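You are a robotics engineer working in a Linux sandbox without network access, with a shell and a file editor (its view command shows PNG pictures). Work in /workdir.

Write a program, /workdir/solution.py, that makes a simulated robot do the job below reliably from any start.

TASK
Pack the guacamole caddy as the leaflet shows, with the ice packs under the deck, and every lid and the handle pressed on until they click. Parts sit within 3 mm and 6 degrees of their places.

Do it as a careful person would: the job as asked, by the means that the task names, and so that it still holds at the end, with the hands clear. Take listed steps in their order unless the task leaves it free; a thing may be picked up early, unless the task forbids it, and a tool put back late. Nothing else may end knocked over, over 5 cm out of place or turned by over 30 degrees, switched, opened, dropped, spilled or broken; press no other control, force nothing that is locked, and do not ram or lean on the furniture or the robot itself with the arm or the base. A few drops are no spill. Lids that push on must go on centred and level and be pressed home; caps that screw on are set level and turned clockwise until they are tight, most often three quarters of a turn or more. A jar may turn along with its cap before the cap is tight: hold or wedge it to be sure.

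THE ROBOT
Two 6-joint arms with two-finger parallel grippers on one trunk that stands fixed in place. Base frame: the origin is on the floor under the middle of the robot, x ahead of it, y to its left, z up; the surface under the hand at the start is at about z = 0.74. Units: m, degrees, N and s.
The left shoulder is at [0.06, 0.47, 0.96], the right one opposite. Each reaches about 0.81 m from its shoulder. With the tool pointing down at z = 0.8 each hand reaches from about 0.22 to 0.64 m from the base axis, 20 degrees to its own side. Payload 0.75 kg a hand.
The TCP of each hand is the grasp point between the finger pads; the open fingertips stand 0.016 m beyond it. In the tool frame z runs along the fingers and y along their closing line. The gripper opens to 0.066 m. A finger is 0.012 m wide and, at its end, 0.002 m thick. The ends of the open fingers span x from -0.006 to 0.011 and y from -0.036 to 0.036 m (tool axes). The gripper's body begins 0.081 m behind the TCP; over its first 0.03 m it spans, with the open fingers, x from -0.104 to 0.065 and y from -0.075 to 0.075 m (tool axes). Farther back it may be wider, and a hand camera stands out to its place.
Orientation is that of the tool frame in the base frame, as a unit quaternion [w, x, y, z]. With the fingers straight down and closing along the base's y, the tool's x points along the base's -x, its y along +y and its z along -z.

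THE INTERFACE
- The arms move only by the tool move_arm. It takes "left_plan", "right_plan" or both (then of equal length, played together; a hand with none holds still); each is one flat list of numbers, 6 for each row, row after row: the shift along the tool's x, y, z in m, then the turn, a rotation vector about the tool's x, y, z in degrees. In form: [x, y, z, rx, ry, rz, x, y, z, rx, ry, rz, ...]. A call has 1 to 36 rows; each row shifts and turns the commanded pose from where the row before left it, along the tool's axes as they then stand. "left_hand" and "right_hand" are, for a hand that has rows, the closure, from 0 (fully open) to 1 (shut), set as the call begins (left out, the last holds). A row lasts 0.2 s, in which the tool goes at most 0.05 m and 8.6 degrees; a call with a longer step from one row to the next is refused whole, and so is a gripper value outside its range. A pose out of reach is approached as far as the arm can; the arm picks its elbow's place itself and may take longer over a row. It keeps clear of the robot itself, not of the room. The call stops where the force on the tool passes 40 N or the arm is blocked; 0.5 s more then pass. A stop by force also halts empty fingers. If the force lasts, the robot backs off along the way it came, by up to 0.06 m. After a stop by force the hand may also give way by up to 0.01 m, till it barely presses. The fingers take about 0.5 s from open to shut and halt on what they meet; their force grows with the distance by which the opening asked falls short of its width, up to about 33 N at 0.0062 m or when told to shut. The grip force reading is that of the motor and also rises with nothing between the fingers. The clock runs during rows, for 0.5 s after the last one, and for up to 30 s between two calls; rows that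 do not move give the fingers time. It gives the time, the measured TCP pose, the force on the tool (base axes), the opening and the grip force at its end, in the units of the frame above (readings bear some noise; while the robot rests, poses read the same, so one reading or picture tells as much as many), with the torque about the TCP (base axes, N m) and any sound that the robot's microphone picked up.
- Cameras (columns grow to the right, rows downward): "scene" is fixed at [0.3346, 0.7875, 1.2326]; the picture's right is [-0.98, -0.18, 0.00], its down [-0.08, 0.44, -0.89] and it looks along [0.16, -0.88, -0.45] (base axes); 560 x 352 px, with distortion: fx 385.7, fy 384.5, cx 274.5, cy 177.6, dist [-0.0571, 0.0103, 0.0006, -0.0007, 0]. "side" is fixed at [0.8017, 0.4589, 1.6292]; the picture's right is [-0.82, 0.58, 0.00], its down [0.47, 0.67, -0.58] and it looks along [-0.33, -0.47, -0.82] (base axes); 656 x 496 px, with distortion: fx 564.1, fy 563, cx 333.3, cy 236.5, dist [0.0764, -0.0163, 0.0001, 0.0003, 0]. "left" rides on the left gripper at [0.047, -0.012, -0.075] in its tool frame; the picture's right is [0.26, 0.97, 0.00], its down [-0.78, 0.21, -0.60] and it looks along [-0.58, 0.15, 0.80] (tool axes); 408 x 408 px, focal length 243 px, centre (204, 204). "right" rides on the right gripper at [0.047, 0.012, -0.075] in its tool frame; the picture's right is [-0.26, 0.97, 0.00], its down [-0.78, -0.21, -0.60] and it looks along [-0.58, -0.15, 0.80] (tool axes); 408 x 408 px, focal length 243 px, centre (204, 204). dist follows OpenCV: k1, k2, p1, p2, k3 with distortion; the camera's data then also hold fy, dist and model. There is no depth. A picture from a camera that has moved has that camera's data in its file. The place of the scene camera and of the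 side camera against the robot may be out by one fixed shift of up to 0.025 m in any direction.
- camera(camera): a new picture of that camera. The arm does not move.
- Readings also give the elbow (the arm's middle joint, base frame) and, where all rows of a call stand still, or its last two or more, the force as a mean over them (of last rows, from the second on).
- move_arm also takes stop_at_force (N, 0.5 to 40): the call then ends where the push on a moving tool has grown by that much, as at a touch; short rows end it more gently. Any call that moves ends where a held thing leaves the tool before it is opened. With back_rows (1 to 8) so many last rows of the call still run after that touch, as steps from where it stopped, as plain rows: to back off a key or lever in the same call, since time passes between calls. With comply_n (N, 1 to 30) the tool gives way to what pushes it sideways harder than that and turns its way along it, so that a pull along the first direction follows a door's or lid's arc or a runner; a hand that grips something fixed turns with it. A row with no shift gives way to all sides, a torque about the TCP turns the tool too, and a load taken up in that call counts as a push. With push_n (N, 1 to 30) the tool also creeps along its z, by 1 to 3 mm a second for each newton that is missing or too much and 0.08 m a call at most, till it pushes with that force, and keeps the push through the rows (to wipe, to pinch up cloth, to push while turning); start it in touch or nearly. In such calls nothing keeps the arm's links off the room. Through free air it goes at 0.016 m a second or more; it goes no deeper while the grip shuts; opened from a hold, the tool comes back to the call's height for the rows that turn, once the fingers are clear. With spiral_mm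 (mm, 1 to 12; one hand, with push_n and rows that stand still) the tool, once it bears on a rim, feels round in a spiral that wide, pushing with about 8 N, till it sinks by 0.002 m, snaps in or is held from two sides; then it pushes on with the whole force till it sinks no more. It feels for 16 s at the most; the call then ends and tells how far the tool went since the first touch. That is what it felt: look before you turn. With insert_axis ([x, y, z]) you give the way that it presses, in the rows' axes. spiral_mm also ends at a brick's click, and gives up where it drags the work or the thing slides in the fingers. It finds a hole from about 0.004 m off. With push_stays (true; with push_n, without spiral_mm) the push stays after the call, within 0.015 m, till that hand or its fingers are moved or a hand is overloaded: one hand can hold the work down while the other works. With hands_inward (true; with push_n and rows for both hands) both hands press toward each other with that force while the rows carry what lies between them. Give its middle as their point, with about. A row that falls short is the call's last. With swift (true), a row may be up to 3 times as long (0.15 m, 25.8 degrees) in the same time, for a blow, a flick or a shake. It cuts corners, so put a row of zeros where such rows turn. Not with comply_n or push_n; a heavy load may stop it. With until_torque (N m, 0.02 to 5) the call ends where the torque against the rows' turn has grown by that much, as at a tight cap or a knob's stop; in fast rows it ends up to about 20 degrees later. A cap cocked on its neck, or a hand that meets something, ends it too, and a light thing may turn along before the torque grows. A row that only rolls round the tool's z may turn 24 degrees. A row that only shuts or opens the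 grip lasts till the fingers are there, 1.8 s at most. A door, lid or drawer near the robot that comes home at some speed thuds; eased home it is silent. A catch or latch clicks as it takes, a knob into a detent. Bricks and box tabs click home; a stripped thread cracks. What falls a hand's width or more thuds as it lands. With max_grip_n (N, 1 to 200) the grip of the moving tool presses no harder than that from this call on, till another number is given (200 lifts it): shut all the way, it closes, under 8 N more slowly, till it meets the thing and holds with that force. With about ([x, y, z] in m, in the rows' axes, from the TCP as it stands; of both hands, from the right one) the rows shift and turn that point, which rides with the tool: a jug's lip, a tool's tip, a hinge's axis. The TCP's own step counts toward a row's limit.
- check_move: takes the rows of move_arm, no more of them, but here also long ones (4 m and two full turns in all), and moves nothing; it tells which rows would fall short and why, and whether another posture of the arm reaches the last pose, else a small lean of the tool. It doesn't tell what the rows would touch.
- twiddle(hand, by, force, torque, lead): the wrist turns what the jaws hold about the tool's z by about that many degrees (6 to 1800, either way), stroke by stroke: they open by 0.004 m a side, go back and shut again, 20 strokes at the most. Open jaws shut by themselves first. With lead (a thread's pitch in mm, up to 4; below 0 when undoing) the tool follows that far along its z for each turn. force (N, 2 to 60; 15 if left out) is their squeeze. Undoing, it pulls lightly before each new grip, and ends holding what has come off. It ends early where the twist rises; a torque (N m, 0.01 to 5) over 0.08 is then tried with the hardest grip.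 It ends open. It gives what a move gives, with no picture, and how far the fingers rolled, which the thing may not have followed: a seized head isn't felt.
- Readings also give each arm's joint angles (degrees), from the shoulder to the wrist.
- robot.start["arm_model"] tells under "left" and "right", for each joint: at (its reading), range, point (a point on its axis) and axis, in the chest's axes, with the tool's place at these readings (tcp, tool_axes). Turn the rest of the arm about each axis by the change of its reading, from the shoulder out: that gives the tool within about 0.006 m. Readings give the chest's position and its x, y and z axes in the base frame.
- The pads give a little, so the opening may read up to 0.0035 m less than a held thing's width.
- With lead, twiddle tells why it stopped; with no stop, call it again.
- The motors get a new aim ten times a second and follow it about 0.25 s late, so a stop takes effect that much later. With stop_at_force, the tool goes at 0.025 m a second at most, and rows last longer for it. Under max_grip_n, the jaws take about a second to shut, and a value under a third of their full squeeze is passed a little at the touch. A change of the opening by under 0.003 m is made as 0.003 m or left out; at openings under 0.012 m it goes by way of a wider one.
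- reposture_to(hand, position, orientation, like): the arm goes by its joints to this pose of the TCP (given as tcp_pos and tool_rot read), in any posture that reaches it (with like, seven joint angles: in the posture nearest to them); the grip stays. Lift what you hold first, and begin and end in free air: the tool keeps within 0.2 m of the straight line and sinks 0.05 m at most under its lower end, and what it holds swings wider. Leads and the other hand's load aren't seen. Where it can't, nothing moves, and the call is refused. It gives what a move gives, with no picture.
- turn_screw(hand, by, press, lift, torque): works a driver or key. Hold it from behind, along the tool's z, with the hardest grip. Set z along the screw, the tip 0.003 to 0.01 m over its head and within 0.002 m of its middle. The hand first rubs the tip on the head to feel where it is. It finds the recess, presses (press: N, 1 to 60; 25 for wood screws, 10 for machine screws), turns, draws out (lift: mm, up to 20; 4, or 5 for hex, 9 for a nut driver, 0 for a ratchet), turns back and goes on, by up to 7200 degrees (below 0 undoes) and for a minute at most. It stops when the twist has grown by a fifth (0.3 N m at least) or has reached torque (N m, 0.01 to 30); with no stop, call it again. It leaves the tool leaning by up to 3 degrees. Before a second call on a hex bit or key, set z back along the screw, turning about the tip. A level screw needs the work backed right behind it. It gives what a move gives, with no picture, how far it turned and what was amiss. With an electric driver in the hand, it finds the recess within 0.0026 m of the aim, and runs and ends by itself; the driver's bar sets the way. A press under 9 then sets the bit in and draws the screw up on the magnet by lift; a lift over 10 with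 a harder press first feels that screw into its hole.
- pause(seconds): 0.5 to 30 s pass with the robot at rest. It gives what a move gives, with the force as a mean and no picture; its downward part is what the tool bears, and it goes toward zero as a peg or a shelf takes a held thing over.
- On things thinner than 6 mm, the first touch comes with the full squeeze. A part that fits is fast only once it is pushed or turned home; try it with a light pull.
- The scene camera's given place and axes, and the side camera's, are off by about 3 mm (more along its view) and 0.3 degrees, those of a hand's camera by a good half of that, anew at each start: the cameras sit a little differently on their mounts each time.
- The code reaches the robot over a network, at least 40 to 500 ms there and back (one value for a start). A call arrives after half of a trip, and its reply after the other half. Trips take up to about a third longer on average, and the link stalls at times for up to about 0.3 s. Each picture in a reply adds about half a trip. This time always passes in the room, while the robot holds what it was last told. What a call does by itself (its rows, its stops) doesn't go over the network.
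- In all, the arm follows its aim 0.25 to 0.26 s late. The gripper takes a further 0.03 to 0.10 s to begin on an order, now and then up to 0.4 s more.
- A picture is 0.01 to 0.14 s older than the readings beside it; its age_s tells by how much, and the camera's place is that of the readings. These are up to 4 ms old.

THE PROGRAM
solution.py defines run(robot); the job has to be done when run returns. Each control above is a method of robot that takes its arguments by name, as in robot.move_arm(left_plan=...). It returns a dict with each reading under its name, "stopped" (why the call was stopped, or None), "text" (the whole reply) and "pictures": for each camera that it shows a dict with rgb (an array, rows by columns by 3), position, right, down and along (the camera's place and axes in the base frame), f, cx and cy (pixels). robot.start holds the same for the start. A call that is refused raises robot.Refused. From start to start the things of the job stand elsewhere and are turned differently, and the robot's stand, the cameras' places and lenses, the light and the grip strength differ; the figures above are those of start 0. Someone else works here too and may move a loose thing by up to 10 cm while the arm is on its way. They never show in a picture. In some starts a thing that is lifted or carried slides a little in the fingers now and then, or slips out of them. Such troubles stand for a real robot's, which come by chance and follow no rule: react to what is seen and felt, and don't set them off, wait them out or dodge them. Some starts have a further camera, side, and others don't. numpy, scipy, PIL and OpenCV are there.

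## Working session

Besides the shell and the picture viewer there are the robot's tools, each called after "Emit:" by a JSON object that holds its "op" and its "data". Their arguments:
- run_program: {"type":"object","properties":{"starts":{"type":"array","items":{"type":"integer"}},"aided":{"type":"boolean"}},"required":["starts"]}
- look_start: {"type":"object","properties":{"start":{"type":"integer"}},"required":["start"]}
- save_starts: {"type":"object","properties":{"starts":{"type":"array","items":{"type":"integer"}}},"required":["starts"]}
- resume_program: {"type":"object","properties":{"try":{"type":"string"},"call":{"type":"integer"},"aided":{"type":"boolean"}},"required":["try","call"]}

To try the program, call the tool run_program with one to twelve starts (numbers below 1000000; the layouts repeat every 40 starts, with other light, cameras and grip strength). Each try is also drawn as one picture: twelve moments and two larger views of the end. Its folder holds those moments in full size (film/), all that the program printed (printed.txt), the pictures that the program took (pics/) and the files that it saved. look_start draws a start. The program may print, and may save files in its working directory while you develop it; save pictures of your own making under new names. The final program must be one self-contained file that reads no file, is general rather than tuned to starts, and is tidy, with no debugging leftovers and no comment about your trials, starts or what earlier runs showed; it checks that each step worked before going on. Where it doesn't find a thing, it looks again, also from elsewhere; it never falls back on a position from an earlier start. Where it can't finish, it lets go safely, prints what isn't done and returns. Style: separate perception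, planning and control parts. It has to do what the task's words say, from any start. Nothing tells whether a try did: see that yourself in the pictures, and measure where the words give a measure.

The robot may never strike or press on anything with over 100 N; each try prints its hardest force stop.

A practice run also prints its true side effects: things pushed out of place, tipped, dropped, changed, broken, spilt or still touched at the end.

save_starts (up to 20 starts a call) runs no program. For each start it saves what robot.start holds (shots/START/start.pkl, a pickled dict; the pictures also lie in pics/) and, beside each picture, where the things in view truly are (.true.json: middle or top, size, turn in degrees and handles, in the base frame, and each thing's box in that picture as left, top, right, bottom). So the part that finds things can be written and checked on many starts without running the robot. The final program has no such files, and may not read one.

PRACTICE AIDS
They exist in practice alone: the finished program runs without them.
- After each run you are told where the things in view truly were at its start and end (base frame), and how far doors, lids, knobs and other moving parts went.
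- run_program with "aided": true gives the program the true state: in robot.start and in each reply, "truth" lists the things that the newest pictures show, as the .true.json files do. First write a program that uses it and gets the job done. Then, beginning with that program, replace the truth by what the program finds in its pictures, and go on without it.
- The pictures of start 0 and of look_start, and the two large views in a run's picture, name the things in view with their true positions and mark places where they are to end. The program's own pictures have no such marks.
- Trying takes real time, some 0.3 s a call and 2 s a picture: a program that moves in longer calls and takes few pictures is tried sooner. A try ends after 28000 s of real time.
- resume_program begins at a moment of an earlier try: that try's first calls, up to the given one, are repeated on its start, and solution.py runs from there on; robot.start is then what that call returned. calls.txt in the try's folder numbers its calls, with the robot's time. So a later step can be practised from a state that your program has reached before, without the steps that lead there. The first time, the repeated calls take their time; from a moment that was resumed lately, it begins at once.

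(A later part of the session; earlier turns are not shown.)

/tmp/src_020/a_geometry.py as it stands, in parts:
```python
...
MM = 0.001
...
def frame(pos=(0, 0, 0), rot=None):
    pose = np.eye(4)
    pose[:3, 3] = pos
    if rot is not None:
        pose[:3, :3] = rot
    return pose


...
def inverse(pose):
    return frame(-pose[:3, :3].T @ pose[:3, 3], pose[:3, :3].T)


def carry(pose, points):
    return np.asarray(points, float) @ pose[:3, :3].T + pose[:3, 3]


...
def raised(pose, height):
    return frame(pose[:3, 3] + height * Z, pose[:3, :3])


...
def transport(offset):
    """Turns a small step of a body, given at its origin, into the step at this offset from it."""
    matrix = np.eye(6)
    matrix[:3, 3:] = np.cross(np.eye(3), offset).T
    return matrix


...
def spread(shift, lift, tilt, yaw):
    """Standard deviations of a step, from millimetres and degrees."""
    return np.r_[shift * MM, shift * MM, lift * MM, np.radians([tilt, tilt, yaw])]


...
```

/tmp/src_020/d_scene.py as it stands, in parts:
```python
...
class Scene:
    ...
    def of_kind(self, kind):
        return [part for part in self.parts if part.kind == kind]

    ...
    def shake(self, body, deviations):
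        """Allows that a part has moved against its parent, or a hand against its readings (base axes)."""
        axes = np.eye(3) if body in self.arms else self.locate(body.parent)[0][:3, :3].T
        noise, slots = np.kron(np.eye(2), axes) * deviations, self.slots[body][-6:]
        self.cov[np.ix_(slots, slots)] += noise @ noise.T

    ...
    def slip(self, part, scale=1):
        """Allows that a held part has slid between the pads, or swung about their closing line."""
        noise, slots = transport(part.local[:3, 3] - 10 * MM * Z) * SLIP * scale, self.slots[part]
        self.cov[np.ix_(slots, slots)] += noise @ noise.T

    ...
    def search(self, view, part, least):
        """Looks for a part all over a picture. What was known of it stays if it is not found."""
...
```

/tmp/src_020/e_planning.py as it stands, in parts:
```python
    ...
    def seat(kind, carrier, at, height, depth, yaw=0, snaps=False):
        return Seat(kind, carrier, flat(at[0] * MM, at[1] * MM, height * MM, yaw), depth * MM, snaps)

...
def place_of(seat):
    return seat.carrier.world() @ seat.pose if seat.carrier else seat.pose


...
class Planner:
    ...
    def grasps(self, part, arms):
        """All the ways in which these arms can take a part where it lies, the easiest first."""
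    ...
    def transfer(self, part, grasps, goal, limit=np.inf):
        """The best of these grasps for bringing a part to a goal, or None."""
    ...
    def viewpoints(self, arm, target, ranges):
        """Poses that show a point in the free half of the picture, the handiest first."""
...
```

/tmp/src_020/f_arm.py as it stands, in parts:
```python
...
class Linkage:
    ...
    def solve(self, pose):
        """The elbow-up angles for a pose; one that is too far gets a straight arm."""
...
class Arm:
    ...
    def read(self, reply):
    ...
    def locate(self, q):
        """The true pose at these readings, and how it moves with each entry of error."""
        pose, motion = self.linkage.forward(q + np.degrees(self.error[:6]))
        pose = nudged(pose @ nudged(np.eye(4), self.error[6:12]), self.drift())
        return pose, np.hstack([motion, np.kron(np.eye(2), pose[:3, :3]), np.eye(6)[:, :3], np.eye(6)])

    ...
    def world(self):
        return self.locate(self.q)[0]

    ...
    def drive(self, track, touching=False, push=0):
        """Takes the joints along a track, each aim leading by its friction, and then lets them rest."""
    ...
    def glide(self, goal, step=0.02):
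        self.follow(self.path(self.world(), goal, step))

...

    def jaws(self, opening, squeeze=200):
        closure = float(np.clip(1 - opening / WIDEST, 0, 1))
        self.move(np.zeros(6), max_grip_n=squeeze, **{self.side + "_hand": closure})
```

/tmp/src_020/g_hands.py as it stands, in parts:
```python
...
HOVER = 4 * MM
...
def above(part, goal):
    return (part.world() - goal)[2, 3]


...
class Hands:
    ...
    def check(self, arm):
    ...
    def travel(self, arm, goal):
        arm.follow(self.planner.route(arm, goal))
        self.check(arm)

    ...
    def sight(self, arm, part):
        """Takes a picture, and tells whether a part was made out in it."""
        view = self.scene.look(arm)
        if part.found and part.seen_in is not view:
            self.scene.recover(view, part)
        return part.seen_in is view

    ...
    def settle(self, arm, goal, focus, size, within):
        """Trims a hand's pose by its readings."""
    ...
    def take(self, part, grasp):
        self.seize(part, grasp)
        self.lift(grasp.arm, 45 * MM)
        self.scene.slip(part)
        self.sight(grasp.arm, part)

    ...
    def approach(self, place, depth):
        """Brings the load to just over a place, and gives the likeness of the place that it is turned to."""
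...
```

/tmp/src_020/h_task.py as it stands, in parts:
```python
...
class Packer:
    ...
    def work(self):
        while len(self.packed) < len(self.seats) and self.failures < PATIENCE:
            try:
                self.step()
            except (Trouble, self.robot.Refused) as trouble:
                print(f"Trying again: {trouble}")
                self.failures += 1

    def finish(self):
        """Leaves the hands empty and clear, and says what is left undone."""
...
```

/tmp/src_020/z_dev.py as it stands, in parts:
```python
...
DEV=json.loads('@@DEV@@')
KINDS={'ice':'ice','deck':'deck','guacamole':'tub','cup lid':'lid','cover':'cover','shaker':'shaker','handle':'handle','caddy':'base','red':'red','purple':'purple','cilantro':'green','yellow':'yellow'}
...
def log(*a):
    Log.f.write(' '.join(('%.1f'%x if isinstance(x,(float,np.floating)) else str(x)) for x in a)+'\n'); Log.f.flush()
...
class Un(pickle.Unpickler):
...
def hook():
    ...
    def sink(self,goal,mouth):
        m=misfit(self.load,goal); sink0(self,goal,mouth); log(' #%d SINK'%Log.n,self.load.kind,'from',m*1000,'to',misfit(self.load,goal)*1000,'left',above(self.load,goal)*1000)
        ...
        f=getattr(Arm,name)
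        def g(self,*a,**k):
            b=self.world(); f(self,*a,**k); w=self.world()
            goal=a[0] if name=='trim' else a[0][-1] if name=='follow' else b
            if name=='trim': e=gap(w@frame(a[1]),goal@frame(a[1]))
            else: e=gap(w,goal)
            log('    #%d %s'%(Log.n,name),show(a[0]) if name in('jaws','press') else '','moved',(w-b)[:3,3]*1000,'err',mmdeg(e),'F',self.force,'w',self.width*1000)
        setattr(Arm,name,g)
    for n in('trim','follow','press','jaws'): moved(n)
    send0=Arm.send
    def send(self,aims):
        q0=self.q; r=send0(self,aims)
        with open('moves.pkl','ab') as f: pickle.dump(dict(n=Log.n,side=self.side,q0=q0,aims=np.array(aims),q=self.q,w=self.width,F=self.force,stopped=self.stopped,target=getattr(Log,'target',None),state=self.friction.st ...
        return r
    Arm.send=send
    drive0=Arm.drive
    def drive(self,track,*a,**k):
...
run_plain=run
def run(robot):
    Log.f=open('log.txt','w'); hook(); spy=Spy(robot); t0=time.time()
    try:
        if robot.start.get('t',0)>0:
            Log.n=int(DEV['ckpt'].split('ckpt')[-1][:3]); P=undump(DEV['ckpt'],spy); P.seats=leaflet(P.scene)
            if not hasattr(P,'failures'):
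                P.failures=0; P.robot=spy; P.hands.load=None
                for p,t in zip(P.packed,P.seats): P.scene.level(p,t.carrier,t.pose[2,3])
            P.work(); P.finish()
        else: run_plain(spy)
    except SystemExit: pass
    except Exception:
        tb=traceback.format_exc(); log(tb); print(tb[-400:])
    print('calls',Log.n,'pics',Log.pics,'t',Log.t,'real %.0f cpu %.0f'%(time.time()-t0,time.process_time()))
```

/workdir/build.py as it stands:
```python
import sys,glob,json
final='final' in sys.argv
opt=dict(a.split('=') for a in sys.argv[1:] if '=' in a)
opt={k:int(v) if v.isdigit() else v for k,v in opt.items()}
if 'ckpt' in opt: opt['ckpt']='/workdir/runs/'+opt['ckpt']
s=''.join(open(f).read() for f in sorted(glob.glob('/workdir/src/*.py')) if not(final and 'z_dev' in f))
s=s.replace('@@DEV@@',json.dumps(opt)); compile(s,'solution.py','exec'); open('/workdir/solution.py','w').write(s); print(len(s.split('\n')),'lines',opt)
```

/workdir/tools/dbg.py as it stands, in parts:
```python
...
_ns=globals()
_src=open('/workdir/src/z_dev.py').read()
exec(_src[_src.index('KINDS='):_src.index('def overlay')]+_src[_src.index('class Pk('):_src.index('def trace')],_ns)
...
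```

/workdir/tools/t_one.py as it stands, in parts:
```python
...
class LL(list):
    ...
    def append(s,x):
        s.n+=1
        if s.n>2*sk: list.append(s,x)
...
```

View /workdir/view/a.png

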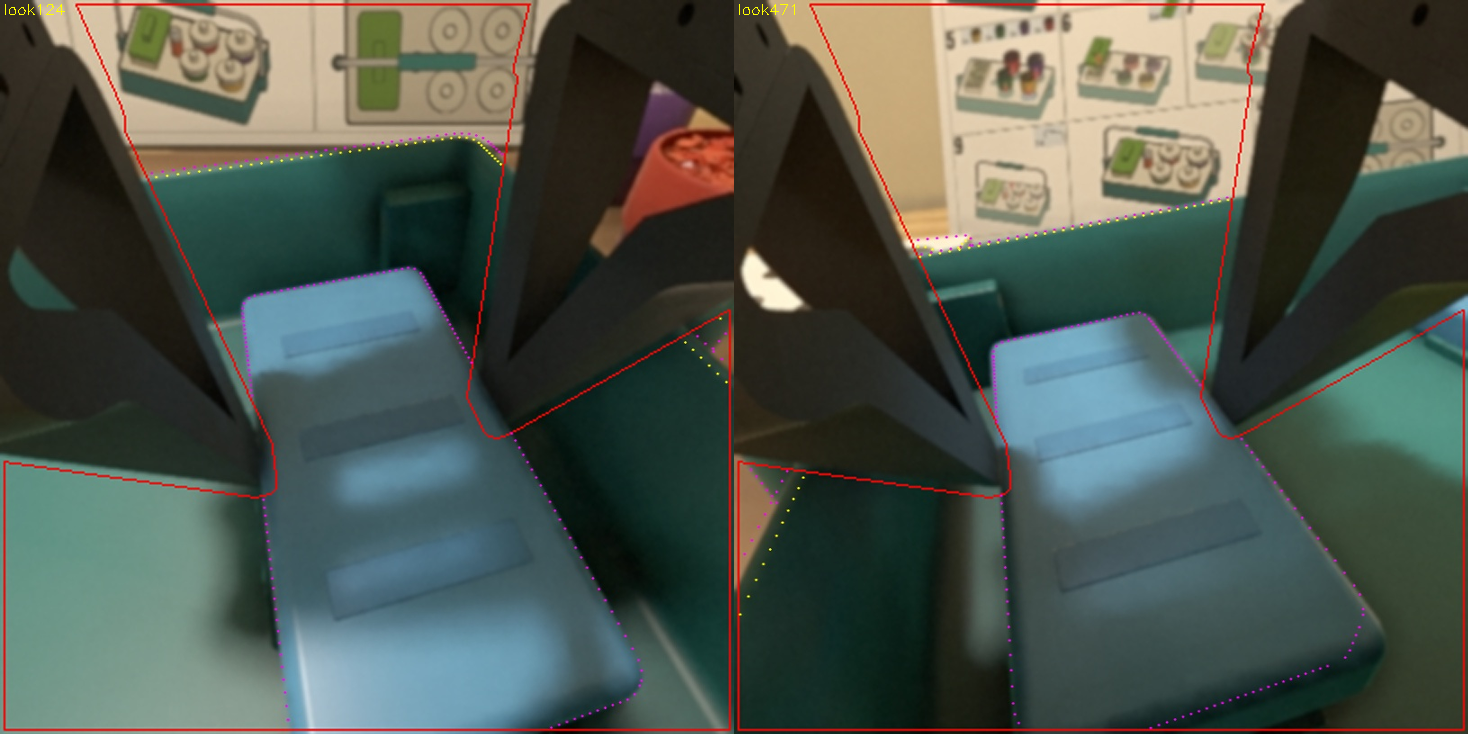

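```bash
cd /workdir && python - <<'E'
p='src/z_dev.py'; s=open(p).read()
a=s.index("            if not hasattr(P,'failures'):"); b=s.index("        else: run_plain(spy)")
s=s[:a]+"""            P.failures=0
            if 'exp' in DEV: exec(open('/workdir/exp/%s.py'%DEV['exp']).read(),dict(globals(),P=P,robot=spy))
            else: P.work(); P.finish()
"""+s[b:]
s=s.replace("('trim','follow','press','jaws')","('trim','follow','press','jaws','stir')")
open(p,'w').write(s)
p='src/f_arm.py'; s=open(p).read()
s=s.replace('''    def jaws(self''','''    def stir(self, centre, focus, radius, depth):
        """Leads a point of the tool's frame round a widening spiral about a centre and back, aiming a depth lower."""
        pose, motion = self.locate(self.q)
        point = carry(pose, focus)
        effect = np.radians(transport(point - pose[:3, 3]) @ motion[:, :6])[:3, [0, 1, 4]]
        track, sunk = [], np.linalg.solve(effect, np.r_[(centre - point)[:2], -depth])
        for k in range(1, 35):
            angle, change = k * np.pi / 5, np.zeros(6)
            change[[0, 1, 4]] = sunk
            change[[0, 4]] += np.linalg.solve(effect[:2, ::2], [np.cos(angle), np.sin(angle)]) * radius * min(k / 26, 1, (34 - k) / 4)
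            track.append(self.q + change)
        self.drive(track, push=1e-3)

    def jaws(self''')
open(p,'w').write(s)
E
cat > exp/stir.py <<'E'
H,sc,pl=P.hands,P.scene,P.planner; seat=P.seats[len(P.packed)]; goal0=place_of(seat)
part=min((e for e in sc.of_kind(seat.kind) if e not in P.packed),key=lambda e:(e.parent is None,e.world()[0,3]))
g=pl.transfer(part,pl.grasps(part,sc.arms),goal0); H.take(part,g); arm=g.arm
like=H.approach(lambda:place_of(seat),seat.depth)
def truth():
    T=robot.camera(camera='left')['truth']; f=lambda k:[t for t in T if next((v for n,v in KINDS.items() if n in t['name']),0)==k]
    t=min(f(part.kind) or [dict(centre=[0,0,0],tilt=0)],key=lambda t:np.linalg.norm(t['centre']-part.world()[:3,3])); b=f('base')
    return 'T z%.0f t%d base%s'%(t['centre'][2]*1000,t['tilt'],b and np.array(b[0]['centre'][:2])*1000)
R=arm.peer
H.travel(R,next(pl.viewpoints(R,goal0[:3,3],(.24,.3))))
for k,(dx,dy) in enumerate(DEV.get('offs') and eval(DEV['offs']) or [(3,0),(-3,0),(0,3),(0,-3),(3,3),(-3,3),(-3,-3),(3,-3),(2,0),(-2,0),(0,2),(0,-2)]):
    goal=lambda:place_of(seat)@frame((dx*MM,dy*MM,0))@like
    arm.glide(raised(goal(),seat.depth+HOVER)@inverse(part.local),8*MM)
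    H.settle(arm,raised(goal(),seat.depth+HOVER)@inverse(part.local),part.local[:3,3],part.size,.7*MM); sc.slip(part); H.sight(arm,part); H.sight(R,part)
    H.settle(arm,raised(goal(),seat.depth+HOVER)@inverse(part.local),part.local[:3,3],part.size,.7*MM)
    H.sink(goal(),seat.depth-3*MM); a=above(part,goal())*1000; o='%s sink %.1f %s'%((dx,dy),a,truth())
    arm.stir(goal()[:3,3],part.local[:3,3],DEV.get('r',6)*MM,DEV.get('d',4)*MM); H.check(arm); o+=' | stir %.1f F%s'%(above(part,goal())*1000,arm.force)
    g2=goal().copy(); g2[:2,3]=part.world()[:2,3]; H.sink(g2,seat.depth-3*MM)
    log('EXP',o,'| end %.1f'%(above(part,goal())*1000),truth()); sc.shake(sc.base,spread(2,0,0,1))
E
ls runs/020_start4/ckpt*; python build.py ckpt=020_start4/ckpt087.pkl exp=stir
```

```text
runs/020_start4/ckpt000.pkl
runs/020_start4/ckpt019.pkl
runs/020_start4/ckpt039.pkl
runs/020_start4/ckpt057.pkl
runs/020_start4/ckpt069.pkl
runs/020_start4/ckpt087.pkl
runs/020_start4/ckpt175.pkl
runs/020_start4/ckpt204.pkl
runs/020_start4/ckpt222.pkl
runs/020_start4/ckpt257.pkl
runs/020_start4/ckpt275.pkl
runs/020_start4/ckpt363.pkl
runs/020_start4/ckpt415.pkl
runs/020_start4/ckpt465.pkl
runs/020_start4/ckpt515.pkl
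2080 lines {'ckpt': '/workdir/runs/020_start4/ckpt087.pkl', 'exp': 'stir'}
```

Emit:
{"op": "resume_program", "data": {"try": "020_start4", "call": 87, "aided": true}}

```text
start 4: the program ran to its end; ended at 208 s after 4 calls; force stops 0; side effects: none; picture: runs/021_start4/film.png
truly, at the start (base frame, m): blue ice pack middle [0.426, 0.312, 0.761], turned -46.0 degrees; blue ice pack middle [0.436, 0.166, 0.761], turned 170.0 degrees; white cup deck middle [0.65, 0.245, 0.765], turned -90.0 degrees; guacamole tub middle [0.472, 0.028, 0.777], turned 0.0 degrees; red tomato cup middle [0.63, -0.255, 0.777], turned -90.0 degrees; purple onion cup middle [0.712, -0.255, 0.777], turned -90.0 degrees; green cilantro cup middle [0.63, -0.34, 0.777], turned -90.0 degrees; yellow corn cup middle [0.728, -0.38, 0.777], turned -174.0 degrees; orange chili shaker middle [0.59, -0.405, 0.8], turned -90.0 degrees; green tub cover middle [0.436, -0.096, 0.764], turned -63.0 degrees; white cup lid middle [0.546, -0.255, 0.764], turned -90.0 degrees; white cup lid middle [0.546, -0.342, 0.764], turned -90.0 degrees; white cup lid middle [0.428, -0.215, 0.764], turned -108.0 degrees; white cup lid middle [0.439, -0.342, 0.764], turned -120.0 degrees; carrying handle middle [0.59, -0.458, 0.825], turned 0.0 degrees; long walnut board middle [0.59, -0.05, 0.758], turned -90.0 degrees
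truly, at the end (base frame, m): blue ice pack middle [0.275, 0.043, 0.749], turned 179.0 degrees; blue ice pack middle [0.436, 0.166, 0.761], turned 170.0 degrees; white cup deck middle [0.65, 0.245, 0.765], turned -90.0 degrees; guacamole tub middle [0.302, -0.135, 0.765], turned 14.0 degrees; red tomato cup middle [0.63, -0.255, 0.777], turned -90.0 degrees; purple onion cup middle [0.712, -0.255, 0.777], turned -90.0 degrees; green cilantro cup middle [0.63, -0.34, 0.777], turned -90.0 degrees; yellow corn cup middle [0.728, -0.38, 0.777], turned -174.0 degrees; orange chili shaker middle [0.59, -0.405, 0.8], turned -90.0 degrees; green tub cover middle [0.326, -0.315, 0.752], turned -1.0 degrees; white cup lid middle [0.546, -0.255, 0.764], turned -90.0 degrees; white cup lid middle [0.546, -0.342, 0.764], turned -90.0 degrees; white cup lid middle [0.428, -0.215, 0.764], turned -108.0 degrees; white cup lid middle [0.439, -0.342, 0.764], turned -120.0 degrees; carrying handle middle [0.59, -0.458, 0.825], turned 0.0 degrees; teal caddy base middle [0.516, -0.08, 0.78], turned -73.0 degrees
^^^^^^^^^^^^^^^^^^^^^^^^^^^^^^^^^^^^
  File "solution.py", line 1954, in dump
    with open(name,'wb') as f: Pk(f).dump(o)
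                               ~~~~~~~~~~^^^
  File "solution.py", line 1934, in persistent_id
    if isinstance(o,View): return ('view',(o.arm.side,o.focal,tuple(o.centre)))
                                           ^^^^^
AttributeError: 'View' object has no attribute 'arm'

calls 91 pics 1 t 207.8 real 14 cpu 2
```

```bash
cd /workdir && grep EXP runs/021*/log.txt | cut -c1-170
```

```text
(no output)
```

```bash
cd /workdir && sed -i "s/return ('view',(o.arm.side,o.focal/return ('view',(o.arm.side if hasattr(o,'arm') else o.side,o.focal/" src/z_dev.py && python build.py ckpt=020_start4/ckpt087.pkl exp=stir
```

```text
2080 lines {'ckpt': '/workdir/runs/020_start4/ckpt087.pkl', 'exp': 'stir'}
```

Emit:
{"op": "resume_program", "data": {"try": "020_start4", "call": 87, "aided": true}}

```text
start 4: the program ran to its end; ended at 549 s after 209 calls; force stops 0; side effects: caddy ice0 is still touched; picture: runs/022_start4/film.png
truly, at the start (base frame, m): blue ice pack middle [0.426, 0.312, 0.761], turned -46.0 degrees; blue ice pack middle [0.436, 0.166, 0.761], turned 170.0 degrees; white cup deck middle [0.65, 0.245, 0.765], turned -90.0 degrees; guacamole tub middle [0.472, 0.028, 0.777], turned 0.0 degrees; red tomato cup middle [0.63, -0.255, 0.777], turned -90.0 degrees; purple onion cup middle [0.712, -0.255, 0.777], turned -90.0 degrees; green cilantro cup middle [0.63, -0.34, 0.777], turned -90.0 degrees; yellow corn cup middle [0.728, -0.38, 0.777], turned -174.0 degrees; orange chili shaker middle [0.59, -0.405, 0.8], turned -90.0 degrees; green tub cover middle [0.436, -0.096, 0.764], turned -63.0 degrees; white cup lid middle [0.546, -0.255, 0.764], turned -90.0 degrees; white cup lid middle [0.546, -0.342, 0.764], turned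 -90.0 degrees; white cup lid middle [0.428, -0.215, 0.764], turned -108.0 degrees; white cup lid middle [0.439, -0.342, 0.764], turned -120.0 degrees; carrying handle middle [0.59, -0.458, 0.825], turned 0.0 degrees; long walnut board middle [0.59, -0.05, 0.758], turned -90.0 degrees
truly, at the end (base frame, m): blue ice pack middle [0.541, -0.156, 0.765], turned 107.0 degrees; blue ice pack middle [0.436, 0.166, 0.761], turned 170.0 degrees; white cup deck middle [0.65, 0.245, 0.765], turned -90.0 degrees; guacamole tub middle [0.302, -0.135, 0.765], turned 14.0 degrees; red tomato cup middle [0.63, -0.255, 0.777], turned -90.0 degrees; purple onion cup middle [0.712, -0.255, 0.777], turned -90.0 degrees; green cilantro cup middle [0.63, -0.34, 0.777], turned -90.0 degrees; yellow corn cup middle [0.728, -0.38, 0.777], turned -174.0 degrees; orange chili shaker middle [0.59, -0.405, 0.8], turned -90.0 degrees; green tub cover middle [0.326, -0.315, 0.752], turned -1.0 degrees; white cup lid middle [0.546, -0.255, 0.764], turned -90.0 degrees; white cup lid middle [0.546, -0.342, 0.764], turned -90.0 degrees; white cup lid middle [0.428, -0.215, 0.764], turned -108.0 degrees; white cup lid middle [0.439, -0.342, 0.764], turned -120.0 degrees; carrying handle middle [0.59, -0.458, 0.825], turned 0.0 degrees; teal caddy base middle [0.517, -0.081, 0.78], turned -72.0 degrees
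calls 296 pics 28 t 548.5 real 688 cpu 11
```

```bash
cd /workdir && grep EXP runs/022*/log.txt | cut -c1-170
```

```text
EXP (3, 0) sink 6.2 T z770 t1 base[516. -80.] | stir 4.6 F[ 0.  -1.3  2.1] | end 3.5 T z768 t3 base[516. -80.]
EXP (-3, 0) sink 5.8 T z770 t0 base[516. -80.] | stir 5.7 F[-2.7 -0.9  2.5] | end 5.6 T z770 t0 base[516. -80.]
EXP (0, 3) sink 6.2 T z770 t1 base[516. -80.] | stir 1.5 F[-0.4  0.   0.2] | end 2.3 T z767 t0 base[515. -82.]
EXP (0, -3) sink 5.4 T z770 t0 base[517. -81.] | stir 3.4 F[2.3 0.5 1.8] | end 3.7 T z768 t3 base[517. -81.]
EXP (3, 3) sink 5.1 T z770 t0 base[517. -81.] | stir 2.6 F[5.  3.2 3.6] | end 3.9 T z769 t3 base[516. -81.]
EXP (-3, 3) sink 5.2 T z770 t0 base[516. -81.] | stir 1.5 F[ 2.7  1.8 -0.1] | end 0.4 T z765 t0 base[516. -82.]
EXP (-3, -3) sink 5.1 T z770 t0 base[517. -82.] | stir 5.0 F[1.1 0.8 2.7] | end 4.8 T z770 t0 base[517. -82.]
EXP (3, -3) sink 5.4 T z770 t0 base[517. -82.] | stir 4.9 F[9.  5.4 8.7] | end 4.8 T z770 t1 base[517. -82.]
EXP (2, 0) sink 4.8 T z770 t0 base[517. -82.] | stir -0.0 F[-0.5 -1.5  2.4] | end -0.0 T z765 t0 base[517. -82.]
EXP (-2, 0) sink 0.2 T z766 t0 base[517. -82.] | stir -0.3 F[-1.5  0.   4.1] | end -0.3 T z765 t0 base[517. -82.]
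EXP (0, 2) sink 4.7 T z770 t0 base[516. -82.] | stir -0.2 F[5.1 2.6 2.2] | end -0.2 T z765 t0 base[516. -82.]
EXP (0, -2) sink 4.9 T z770 t0 base[516. -82.] | stir 0.2 F[-1.9 -2.6  1. ] | end 0.2 T z765 t0 base[517. -81.]
```

```bash
cd /workdir && cat > tools/x.py <<'E'
import re,glob,numpy as np,collections
np.set_printoptions(precision=1,suppress=True,linewidth=200)
num=lambda s:np.array([float(x) for x in s.split()])
D=collections.defaultdict(list); B=collections.defaultdict(list)
for f in sorted(glob.glob('/workdir/runs/020_*/log.txt'))+glob.glob('/workdir/runs/019*/log.txt'):
    L=open(f).read().split('\n'); ins=False
    for i,l in enumerate(L):
        if ' insert ' in l: p=num(re.search(r'\[(.*?)\]',l).group(1)); r=p[:2]-[60,-470]; r/=np.linalg.norm(r); R=np.array([r,[-r[1],r[0]]]); ins=True
        if ' take ' in l: ins=False
        if 'SINK' in l and ins:
            k=l.split()[2]; j=i-1
            while 'trim' in L[j]: j-=1
            T=[re.search(r'moved \[(.*?)\] err \[(.*?)\]',x) for x in L[j+1:i]]
            ok=float(l.split()[-1])<(3.5 if k=='handle' else 2)
            if T: D[k if k in('ice','deck','lid','cover') else 'other',ok].append(np.r_[R@num(T[0].group(2))[:2],num(T[0].group(1))[2]])
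            for m in range(j,j-8,-1):
                if L[m].strip().startswith('err'):
                    es=re.findall(k[:3]+r'\[(.*?)\]',L[m]); b=re.search(r'bas\[(.*?)\]',L[m]) or (k!='deck' and re.search(r'dec\[(.*?)\]',L[m]))
                    if len(es)==1 and b: d=num(es[0])-num(b.group(1)); B[k,ok].append(np.r_[R@d[:2],d[2]])
                    break
for k in sorted(D): a=np.array(D[k]); print('first step',k,len(a),a.mean(0),a.std(0))
for k in sorted(B): a=np.array(B[k]); print('bias',k,len(a),a.mean(0),a.std(0))
E
python tools/x.py
```

```text
first step ('cover', False) 1 [ 0.7  1.3 -3.5] [0. 0. 0.]
first step ('cover', True) 7 [-0.3 -0.2 -6.3] [0.8 0.3 1.2]
first step ('deck', False) 6 [ 1.5 -0.6 -3.1] [0.6 0.3 2.2]
first step ('deck', True) 6 [ 0.4 -0.1 -4.5] [0.4 0.5 1. ]
first step ('ice', False) 52 [ 1.1 -0.  -3. ] [0.8 0.5 1.1]
first step ('ice', True) 15 [ 0.3 -0.3 -4.8] [1.  0.5 1.5]
first step ('lid', False) 11 [ 1.2 -0.  -2.8] [1.  0.4 2.4]
first step ('lid', True) 25 [ 0.3 -0.2 -5.9] [0.8 0.3 1.8]
first step ('other', False) 3 [ 2.1 -0.9 -2.5] [1.1 0.8 1.6]
first step ('other', True) 39 [-0.1  0.  -5.7] [0.9 0.4 1.4]
bias ('cover', False) 1 [-0.7 -0.7 -1. ] [0. 0. 0.]
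bias ('cover', True) 7 [-0.1 -0.5 -1.4] [0.6 0.3 0.5]
bias ('deck', False) 3 [-0.9 -0.1 -1. ] [0.3 0.6 0. ]
bias ('deck', True) 4 [-0.4  0.3 -0.8] [0.4 0.3 0.4]
bias ('green', True) 6 [-1.5 -0.1 -0.5] [1.1 0.8 0.8]
bias ('handle', True) 3 [ 1.  -0.8 -1.7] [0.9 0.4 0.9]
bias ('ice', False) 52 [-1.1  0.4  0.5] [1.9 1.2 1.1]
bias ('ice', True) 14 [-0.  -0.1 -0.3] [1.6 1.  0.7]
bias ('lid', False) 10 [-0.2 -0.3 -1. ] [0.3 0.4 0.6]
bias ('lid', True) 6 [ 0.2 -0.3 -1. ] [0.7 0.4 0.8]
bias ('purple', True) 6 [-0.7 -0.2 -0.7] [0.8 0.4 0.5]
bias ('red', True) 6 [-0.7 -0.4 -1. ] [1.  0.4 0.6]
bias ('shaker', False) 1 [0. 0. 0.] [0. 0. 0.]
bias ('shaker', True) 6 [-0.1 -0.1 -0.8] [0.9 0.6 0.4]
bias ('tub', False) 1 [-0.7 -0.7 -1. ] [0. 0. 0.]
bias ('tub', True) 6 [-0.2 -0.2 -1. ] [0.5 0.8 0.6]
bias ('yellow', False) 1 [ 0.5  0.9 -1. ] [0. 0. 0.]
bias ('yellow', True) 6 [-0.4 -0.7 -1.3] [0.8 0.4 0.5]
```

```bash
cd /workdir && ls && wc -l src/*.py
```

```text
build.py
exp
pics
runs
shots
solution.py
src
start0
tools
view
   197 src/a_geometry.py
    91 src/b_parts.py
   325 src/c_vision.py
   335 src/d_scene.py
   281 src/e_planning.py
   258 src/f_arm.py
   269 src/g_hands.py
   143 src/h_task.py
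   180 src/z_dev.py
  2079 total
```

```bash
cd /workdir && cat src/g_hands.py
```

```text
# ======================================================================
# Control: taking, carrying and setting parts
# ======================================================================


class Trouble(Exception):
    """A step did not work out; the text says what was seen or felt."""


LOOSE, SETTLED = spread(5, 1, 1, 5), spread(1, 1, 1, 1)
PARKING = {"left": pointing((0.28, 0.38, 1.02)), "right": pointing((0.28, -0.47, 1.02))}
SQUEEZE = {kind: 18 for kind in ("tub", *CUP_HOLES)}
WEIGHTS = {"ice": 1.2, "deck": 1.8, "tub": 2.5, "handle": 1.2}
# Where to aim, against the middle of a seat, as one attempt follows another.
PROBES = np.array([(0, 0, 0)] * 3 + [(1, 1, 0), (-1, -1, 0), (1, -1, 0), (-1, 1, 0)]) * MM
HOVER = 4 * MM


def misfit(part, goal):
    """How far a part's foot is off a goal sideways, at the worse end."""
    return np.linalg.norm((carry(part.world(), part.ends()) - carry(goal, part.ends()))[:, :2], axis=1).max()


def above(part, goal):
    return (part.world() - goal)[2, 3]


def fault(part, seat):
    """What is wrong with the way that a part sits in its seat; None if nothing is."""
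    local = inverse(place_of(seat)) @ part.world()
    aside, high = np.hypot(*local[:2, 3]) / MM, local[2, 3] / MM
    askew = max(tilt_of(local), abs(wrap(yaw_of(local), part.period)) if part.period else 0)
    if aside > 2.4 or abs(high) > (1.6 if part.kind == "ice" else 2.4) or askew > 4:
        return f"the {part.kind} sits {aside:.1f} mm aside, {high:.1f} mm high and {askew:.0f} degrees askew"
    return None


class Hands:
    """The moves of both hands, each checked by the cameras and the readings."""

    def __init__(self, scene, planner):
        self.scene, self.planner = scene, planner
        self.load = self.grasp = self.bite = None

    def check(self, arm):
        stopped = arm.stopped
        if stopped:
            arm.move(np.zeros((2, 6)))
        if self.load and self.grasp.arm is arm and arm.width < self.bite - min(4 * MM, self.bite / 2):
            part, self.load = self.load, None
            self.scene.lose(part)
            arm.friction.weigh(0)
            raise Trouble(f"the {part.kind} left the fingers")
        if stopped:
            raise Trouble(f"the {arm.side} hand was stopped: {stopped}")

    def travel(self, arm, goal):
        arm.follow(self.planner.route(arm, goal))
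        self.check(arm)

    def lift(self, arm, height):
        arm.glide(self.planner.tucked(arm, raised(arm.world(), height)), 8 * MM)
        self.check(arm)

    def park(self, arm):
        if distance(arm.world(), PARKING[arm.side]) > 0.06:
            self.travel(arm, PARKING[arm.side])

    def sight(self, arm, part):
        """Takes a picture, and tells whether a part was made out in it."""
        view = self.scene.look(arm)
        if part.found and part.seen_in is not view:
            self.scene.recover(view, part)
        return part.seen_in is view

    def visit(self, arm, point, part, ranges=(0.16, 0.22, 0.28)):
        """Looks for a part from a place that shows a point."""
        if self.load and self.grasp.arm is arm:
            arm = arm.peer
        else:
            self.park(arm.peer)
        pose = next(self.planner.viewpoints(arm, point, ranges), None)
        if pose is None:
            return False
        if arm.width < WIDEST - 3 * MM:
            self.lift(arm, 20 * MM)
            arm.jaws(WIDEST)
        self.travel(arm, pose)
        return self.sight(arm, part)

    def settle(self, arm, goal, focus, size, within):
        """Trims a hand's pose by its readings."""
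        for _ in range(4):
            step = gap(goal @ frame(focus), arm.world() @ frame(focus))
            if np.linalg.norm(step * [1, 1, 0.3, size / 2, size / 2, size]) < within:
                break
            arm.trim(goal, focus, size)
            self.check(arm)

    def seize(self, part, grasp):
        """Closes a hand on a part, looking twice on the way in."""
        arm, grip, planned = grasp.arm, grasp.grip, part.world()
        self.park(arm.peer)
        arm.jaws(grip.opening * MM)
        brink = part.shape.high[2] - grip.floor * MM
        self.travel(arm, raised(planned @ grasp.hold, brink + 50 * MM))
        self.scene.loosen(part)
        for height in (brink + 8 * MM, 0):
            if not self.sight(arm, part):
                self.scene.lose(part)
                raise Trouble(f"the {part.kind} is not where it was")
            if (np.abs(gap(part.world(), planned)) > spread(15, 15, 12, 12 if part.period else 360)).any():
                raise Trouble(f"the {part.kind} has moved")
            arm.glide(raised(part.world() @ grasp.hold, height), 8 * MM)
            self.check(arm)
            self.scene.shake(part, SETTLED)
        self.settle(arm, part.world() @ grasp.hold, 0 * Z, 0.03, 1.2 * MM)
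        arm.jaws(0, SQUEEZE.get(part.kind, 200))
        if not -5 * MM < arm.width - grip.width * MM < 3 * MM:
            bite = arm.width
            arm.jaws(grip.opening * MM)
            self.scene.shake(part, LOOSE)
            raise Trouble(f"the fingers closed to {bite / MM:.0f} mm on the {part.kind}")
        self.load, self.grasp, self.bite = part, grasp, arm.width
        arm.friction.weigh(WEIGHTS.get(part.kind, 0.5))
        self.scene.pinch(part, arm, grasp.hold)

    def take(self, part, grasp):
        self.seize(part, grasp)
        self.lift(grasp.arm, 45 * MM)
        self.scene.slip(part)
        self.sight(grasp.arm, part)

    def release(self, parent=None):
        """Opens the fingers a little, and draws them up and away."""
        part, (_, arm, grip, _), self.load = self.load, self.grasp, None
        self.scene.attach(part, parent)
        self.scene.shake(part, SETTLED)
        arm.friction.weigh(0)
        arm.jaws((grip.width + (3 if part.kind == "ice" else 7)) * MM)
        self.lift(arm, part.shape.high[2] - grip.floor * MM + 45 * MM)

    def watch(self, carrier):
        """Lets the other hand's camera look on, as long as it is in doubt how the load stands to its carrier."""
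        part, arm = self.load, self.grasp.arm.peer
        for _ in range(3):
            pose = None
            if part.doubt(self.scene.between(part, carrier)) > 0.7 * MM:
                pose = self.planner.lookout(arm, part, carrier)
            if pose is None:
                return
            if arm.width < WIDEST - 3 * MM:
                arm.jaws(WIDEST)
            if distance(pose, arm.world()) > MM:
                self.travel(arm, pose)
            self.sight(arm, part)

    def align(self, carrier, goal, height):
        """Brings the load over its goal, till a picture shows that it is there."""
        part, arm = self.load, self.grasp.arm
        for _ in range(5):
            self.settle(arm, raised(goal(), height) @ inverse(part.local), part.local[:3, 3], part.size, 0.5 * MM)
            self.scene.slip(part, 0.3)
            self.sight(arm, part)
            self.watch(carrier)
            if misfit(part, goal()) < 0.7 * MM:
                return
            if misfit(part, goal()) > 20 * MM:
                raise Trouble(f"the {carrier.kind} has moved")

    def sink(self, goal, mouth):
        """Lowers the load onto its goal in short steps, till it is there or sticks. Below mouth it is guided."""
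        part, arm, stalls = self.load, self.grasp.arm, 0
        left = above(part, goal)
        while left > 0.5 * MM:
            aim = raised(goal, max(left - 6 * MM, -MM)) @ inverse(part.local)
            arm.trim(aim, part.local[:3, 3], part.size, True, 2 * stalls)
            self.check(arm)
            before, left = left, above(part, goal)
            if before - left < MM:
                stalls += 1
                if left < 1.5 * MM or stalls > (3 if left < mouth else misfit(part, goal) < 1.2 * MM):
                    break

    def snap(self, goal, clicks):
        """Presses the load on, harder each time, till it has clicked. Without a click it must at least be home."""
        part, arm = self.load, self.grasp.arm
        for newtons in (9, 14, 20, 26, 32):
            if arm.clicks > clicks and above(part, goal) < 2.5 * MM:
                return True
            arm.press(newtons, part.world()[:3, 3])
            self.check(arm)
        return arm.clicks > clicks or above(part, goal) < 0.5 * MM

    def approach(self, place, depth):
        """Brings the load to just over a place, and gives the likeness of the place that it is turned to."""
        part, grasp = self.load, self.grasp
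        like = self.planner.setting(grasp._replace(hold=inverse(part.local)), part, place())[1]
        if like is None:
            like = self.planner.setting(grasp, part, place())[1]
        if like is None:
            raise Trouble(f"the {part.kind} can't be brought there as it is held")
        self.park(grasp.arm.peer)
        self.travel(grasp.arm, raised(place() @ like, depth + 30 * MM) @ inverse(part.local))
        self.scene.slip(part)
        self.sight(grasp.arm, part)
        return like

    def set_down(self, spot):
        """Stands the load on the table."""
        part, arm = self.load, self.grasp.arm
        goal = spot @ self.approach(lambda: spot, 0)
        arm.glide(raised(goal, HOVER) @ inverse(part.local), 8 * MM)
        self.sink(goal, np.inf)
        if above(part, goal) > 8 * MM:
            raise Trouble(f"the {part.kind} met something {above(part, goal) / MM:.0f} mm above the table")
        self.release()
        self.scene.stand(part, 2 * SETTLED)
        self.sight(arm, part)

    def insert(self, seat):
        """Sets the load into a seat, lifting it for another attempt if it catches on the edge, and lets go."""
        part, arm = self.load, self.grasp.arm
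        self.scene.shake(self.scene.base, spread(0.5, 0, 0, 0.2))
        like, clicks = self.approach(lambda: place_of(seat), seat.depth), arm.clicks
        self.watch(seat.carrier)
        for probe in PROBES:

            def goal():
                return place_of(seat) @ frame(probe) @ like

            arm.glide(raised(goal(), seat.depth + HOVER) @ inverse(part.local), 8 * MM)
            self.check(arm)
            self.align(seat.carrier, goal, seat.depth + HOVER)
            self.sink(goal(), seat.depth - 3 * MM)
            self.scene.shake(self.scene.base, spread(1, 0, 0, 0.4))
            if seat.snaps and (above(part, goal()) < seat.depth - 2.5 * MM or arm.clicks > clicks):
                if self.snap(goal(), clicks):
                    break
            elif not seat.snaps and above(part, goal()) < min(seat.depth / 3, 3 * MM):
                break
            self.scene.slip(part)
        else:
            raise Trouble(f"the {part.kind} sticks {above(part, place_of(seat)) / MM:.0f} mm above its place")
        self.release(self.scene.base)

    def verify(self, arm, part, seat):
        """Makes sure by a picture that a part sits in its seat."""
        if not (self.sight(arm, part) and not fault(part, seat)):
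            self.scene.shake(part, SETTLED)
            if not self.visit(arm, part.world()[:3, 3], part):
                self.scene.lose(part)
                raise Trouble(f"the {part.kind} is not to be seen in its place")
        if fault(part, seat):
            raise Trouble(fault(part, seat))
        self.scene.level(part, seat.carrier, seat.pose[2, 3])

    def draw(self, base, grasp, goal):
        """Slides the base over the board by its wall."""
        arm = grasp.arm
        self.seize(base, grasp)
        poses = [raised(pose, 1.5 * MM) for pose in self.planner.sweep(base.world(), goal, 18)] + [goal]
        arm.follow([pose @ inverse(base.local) for pose in poses], touching=True)
        self.check(arm)
        self.release()
        self.scene.stand(base, LOOSE / 2)
        self.sight(arm, base)
```

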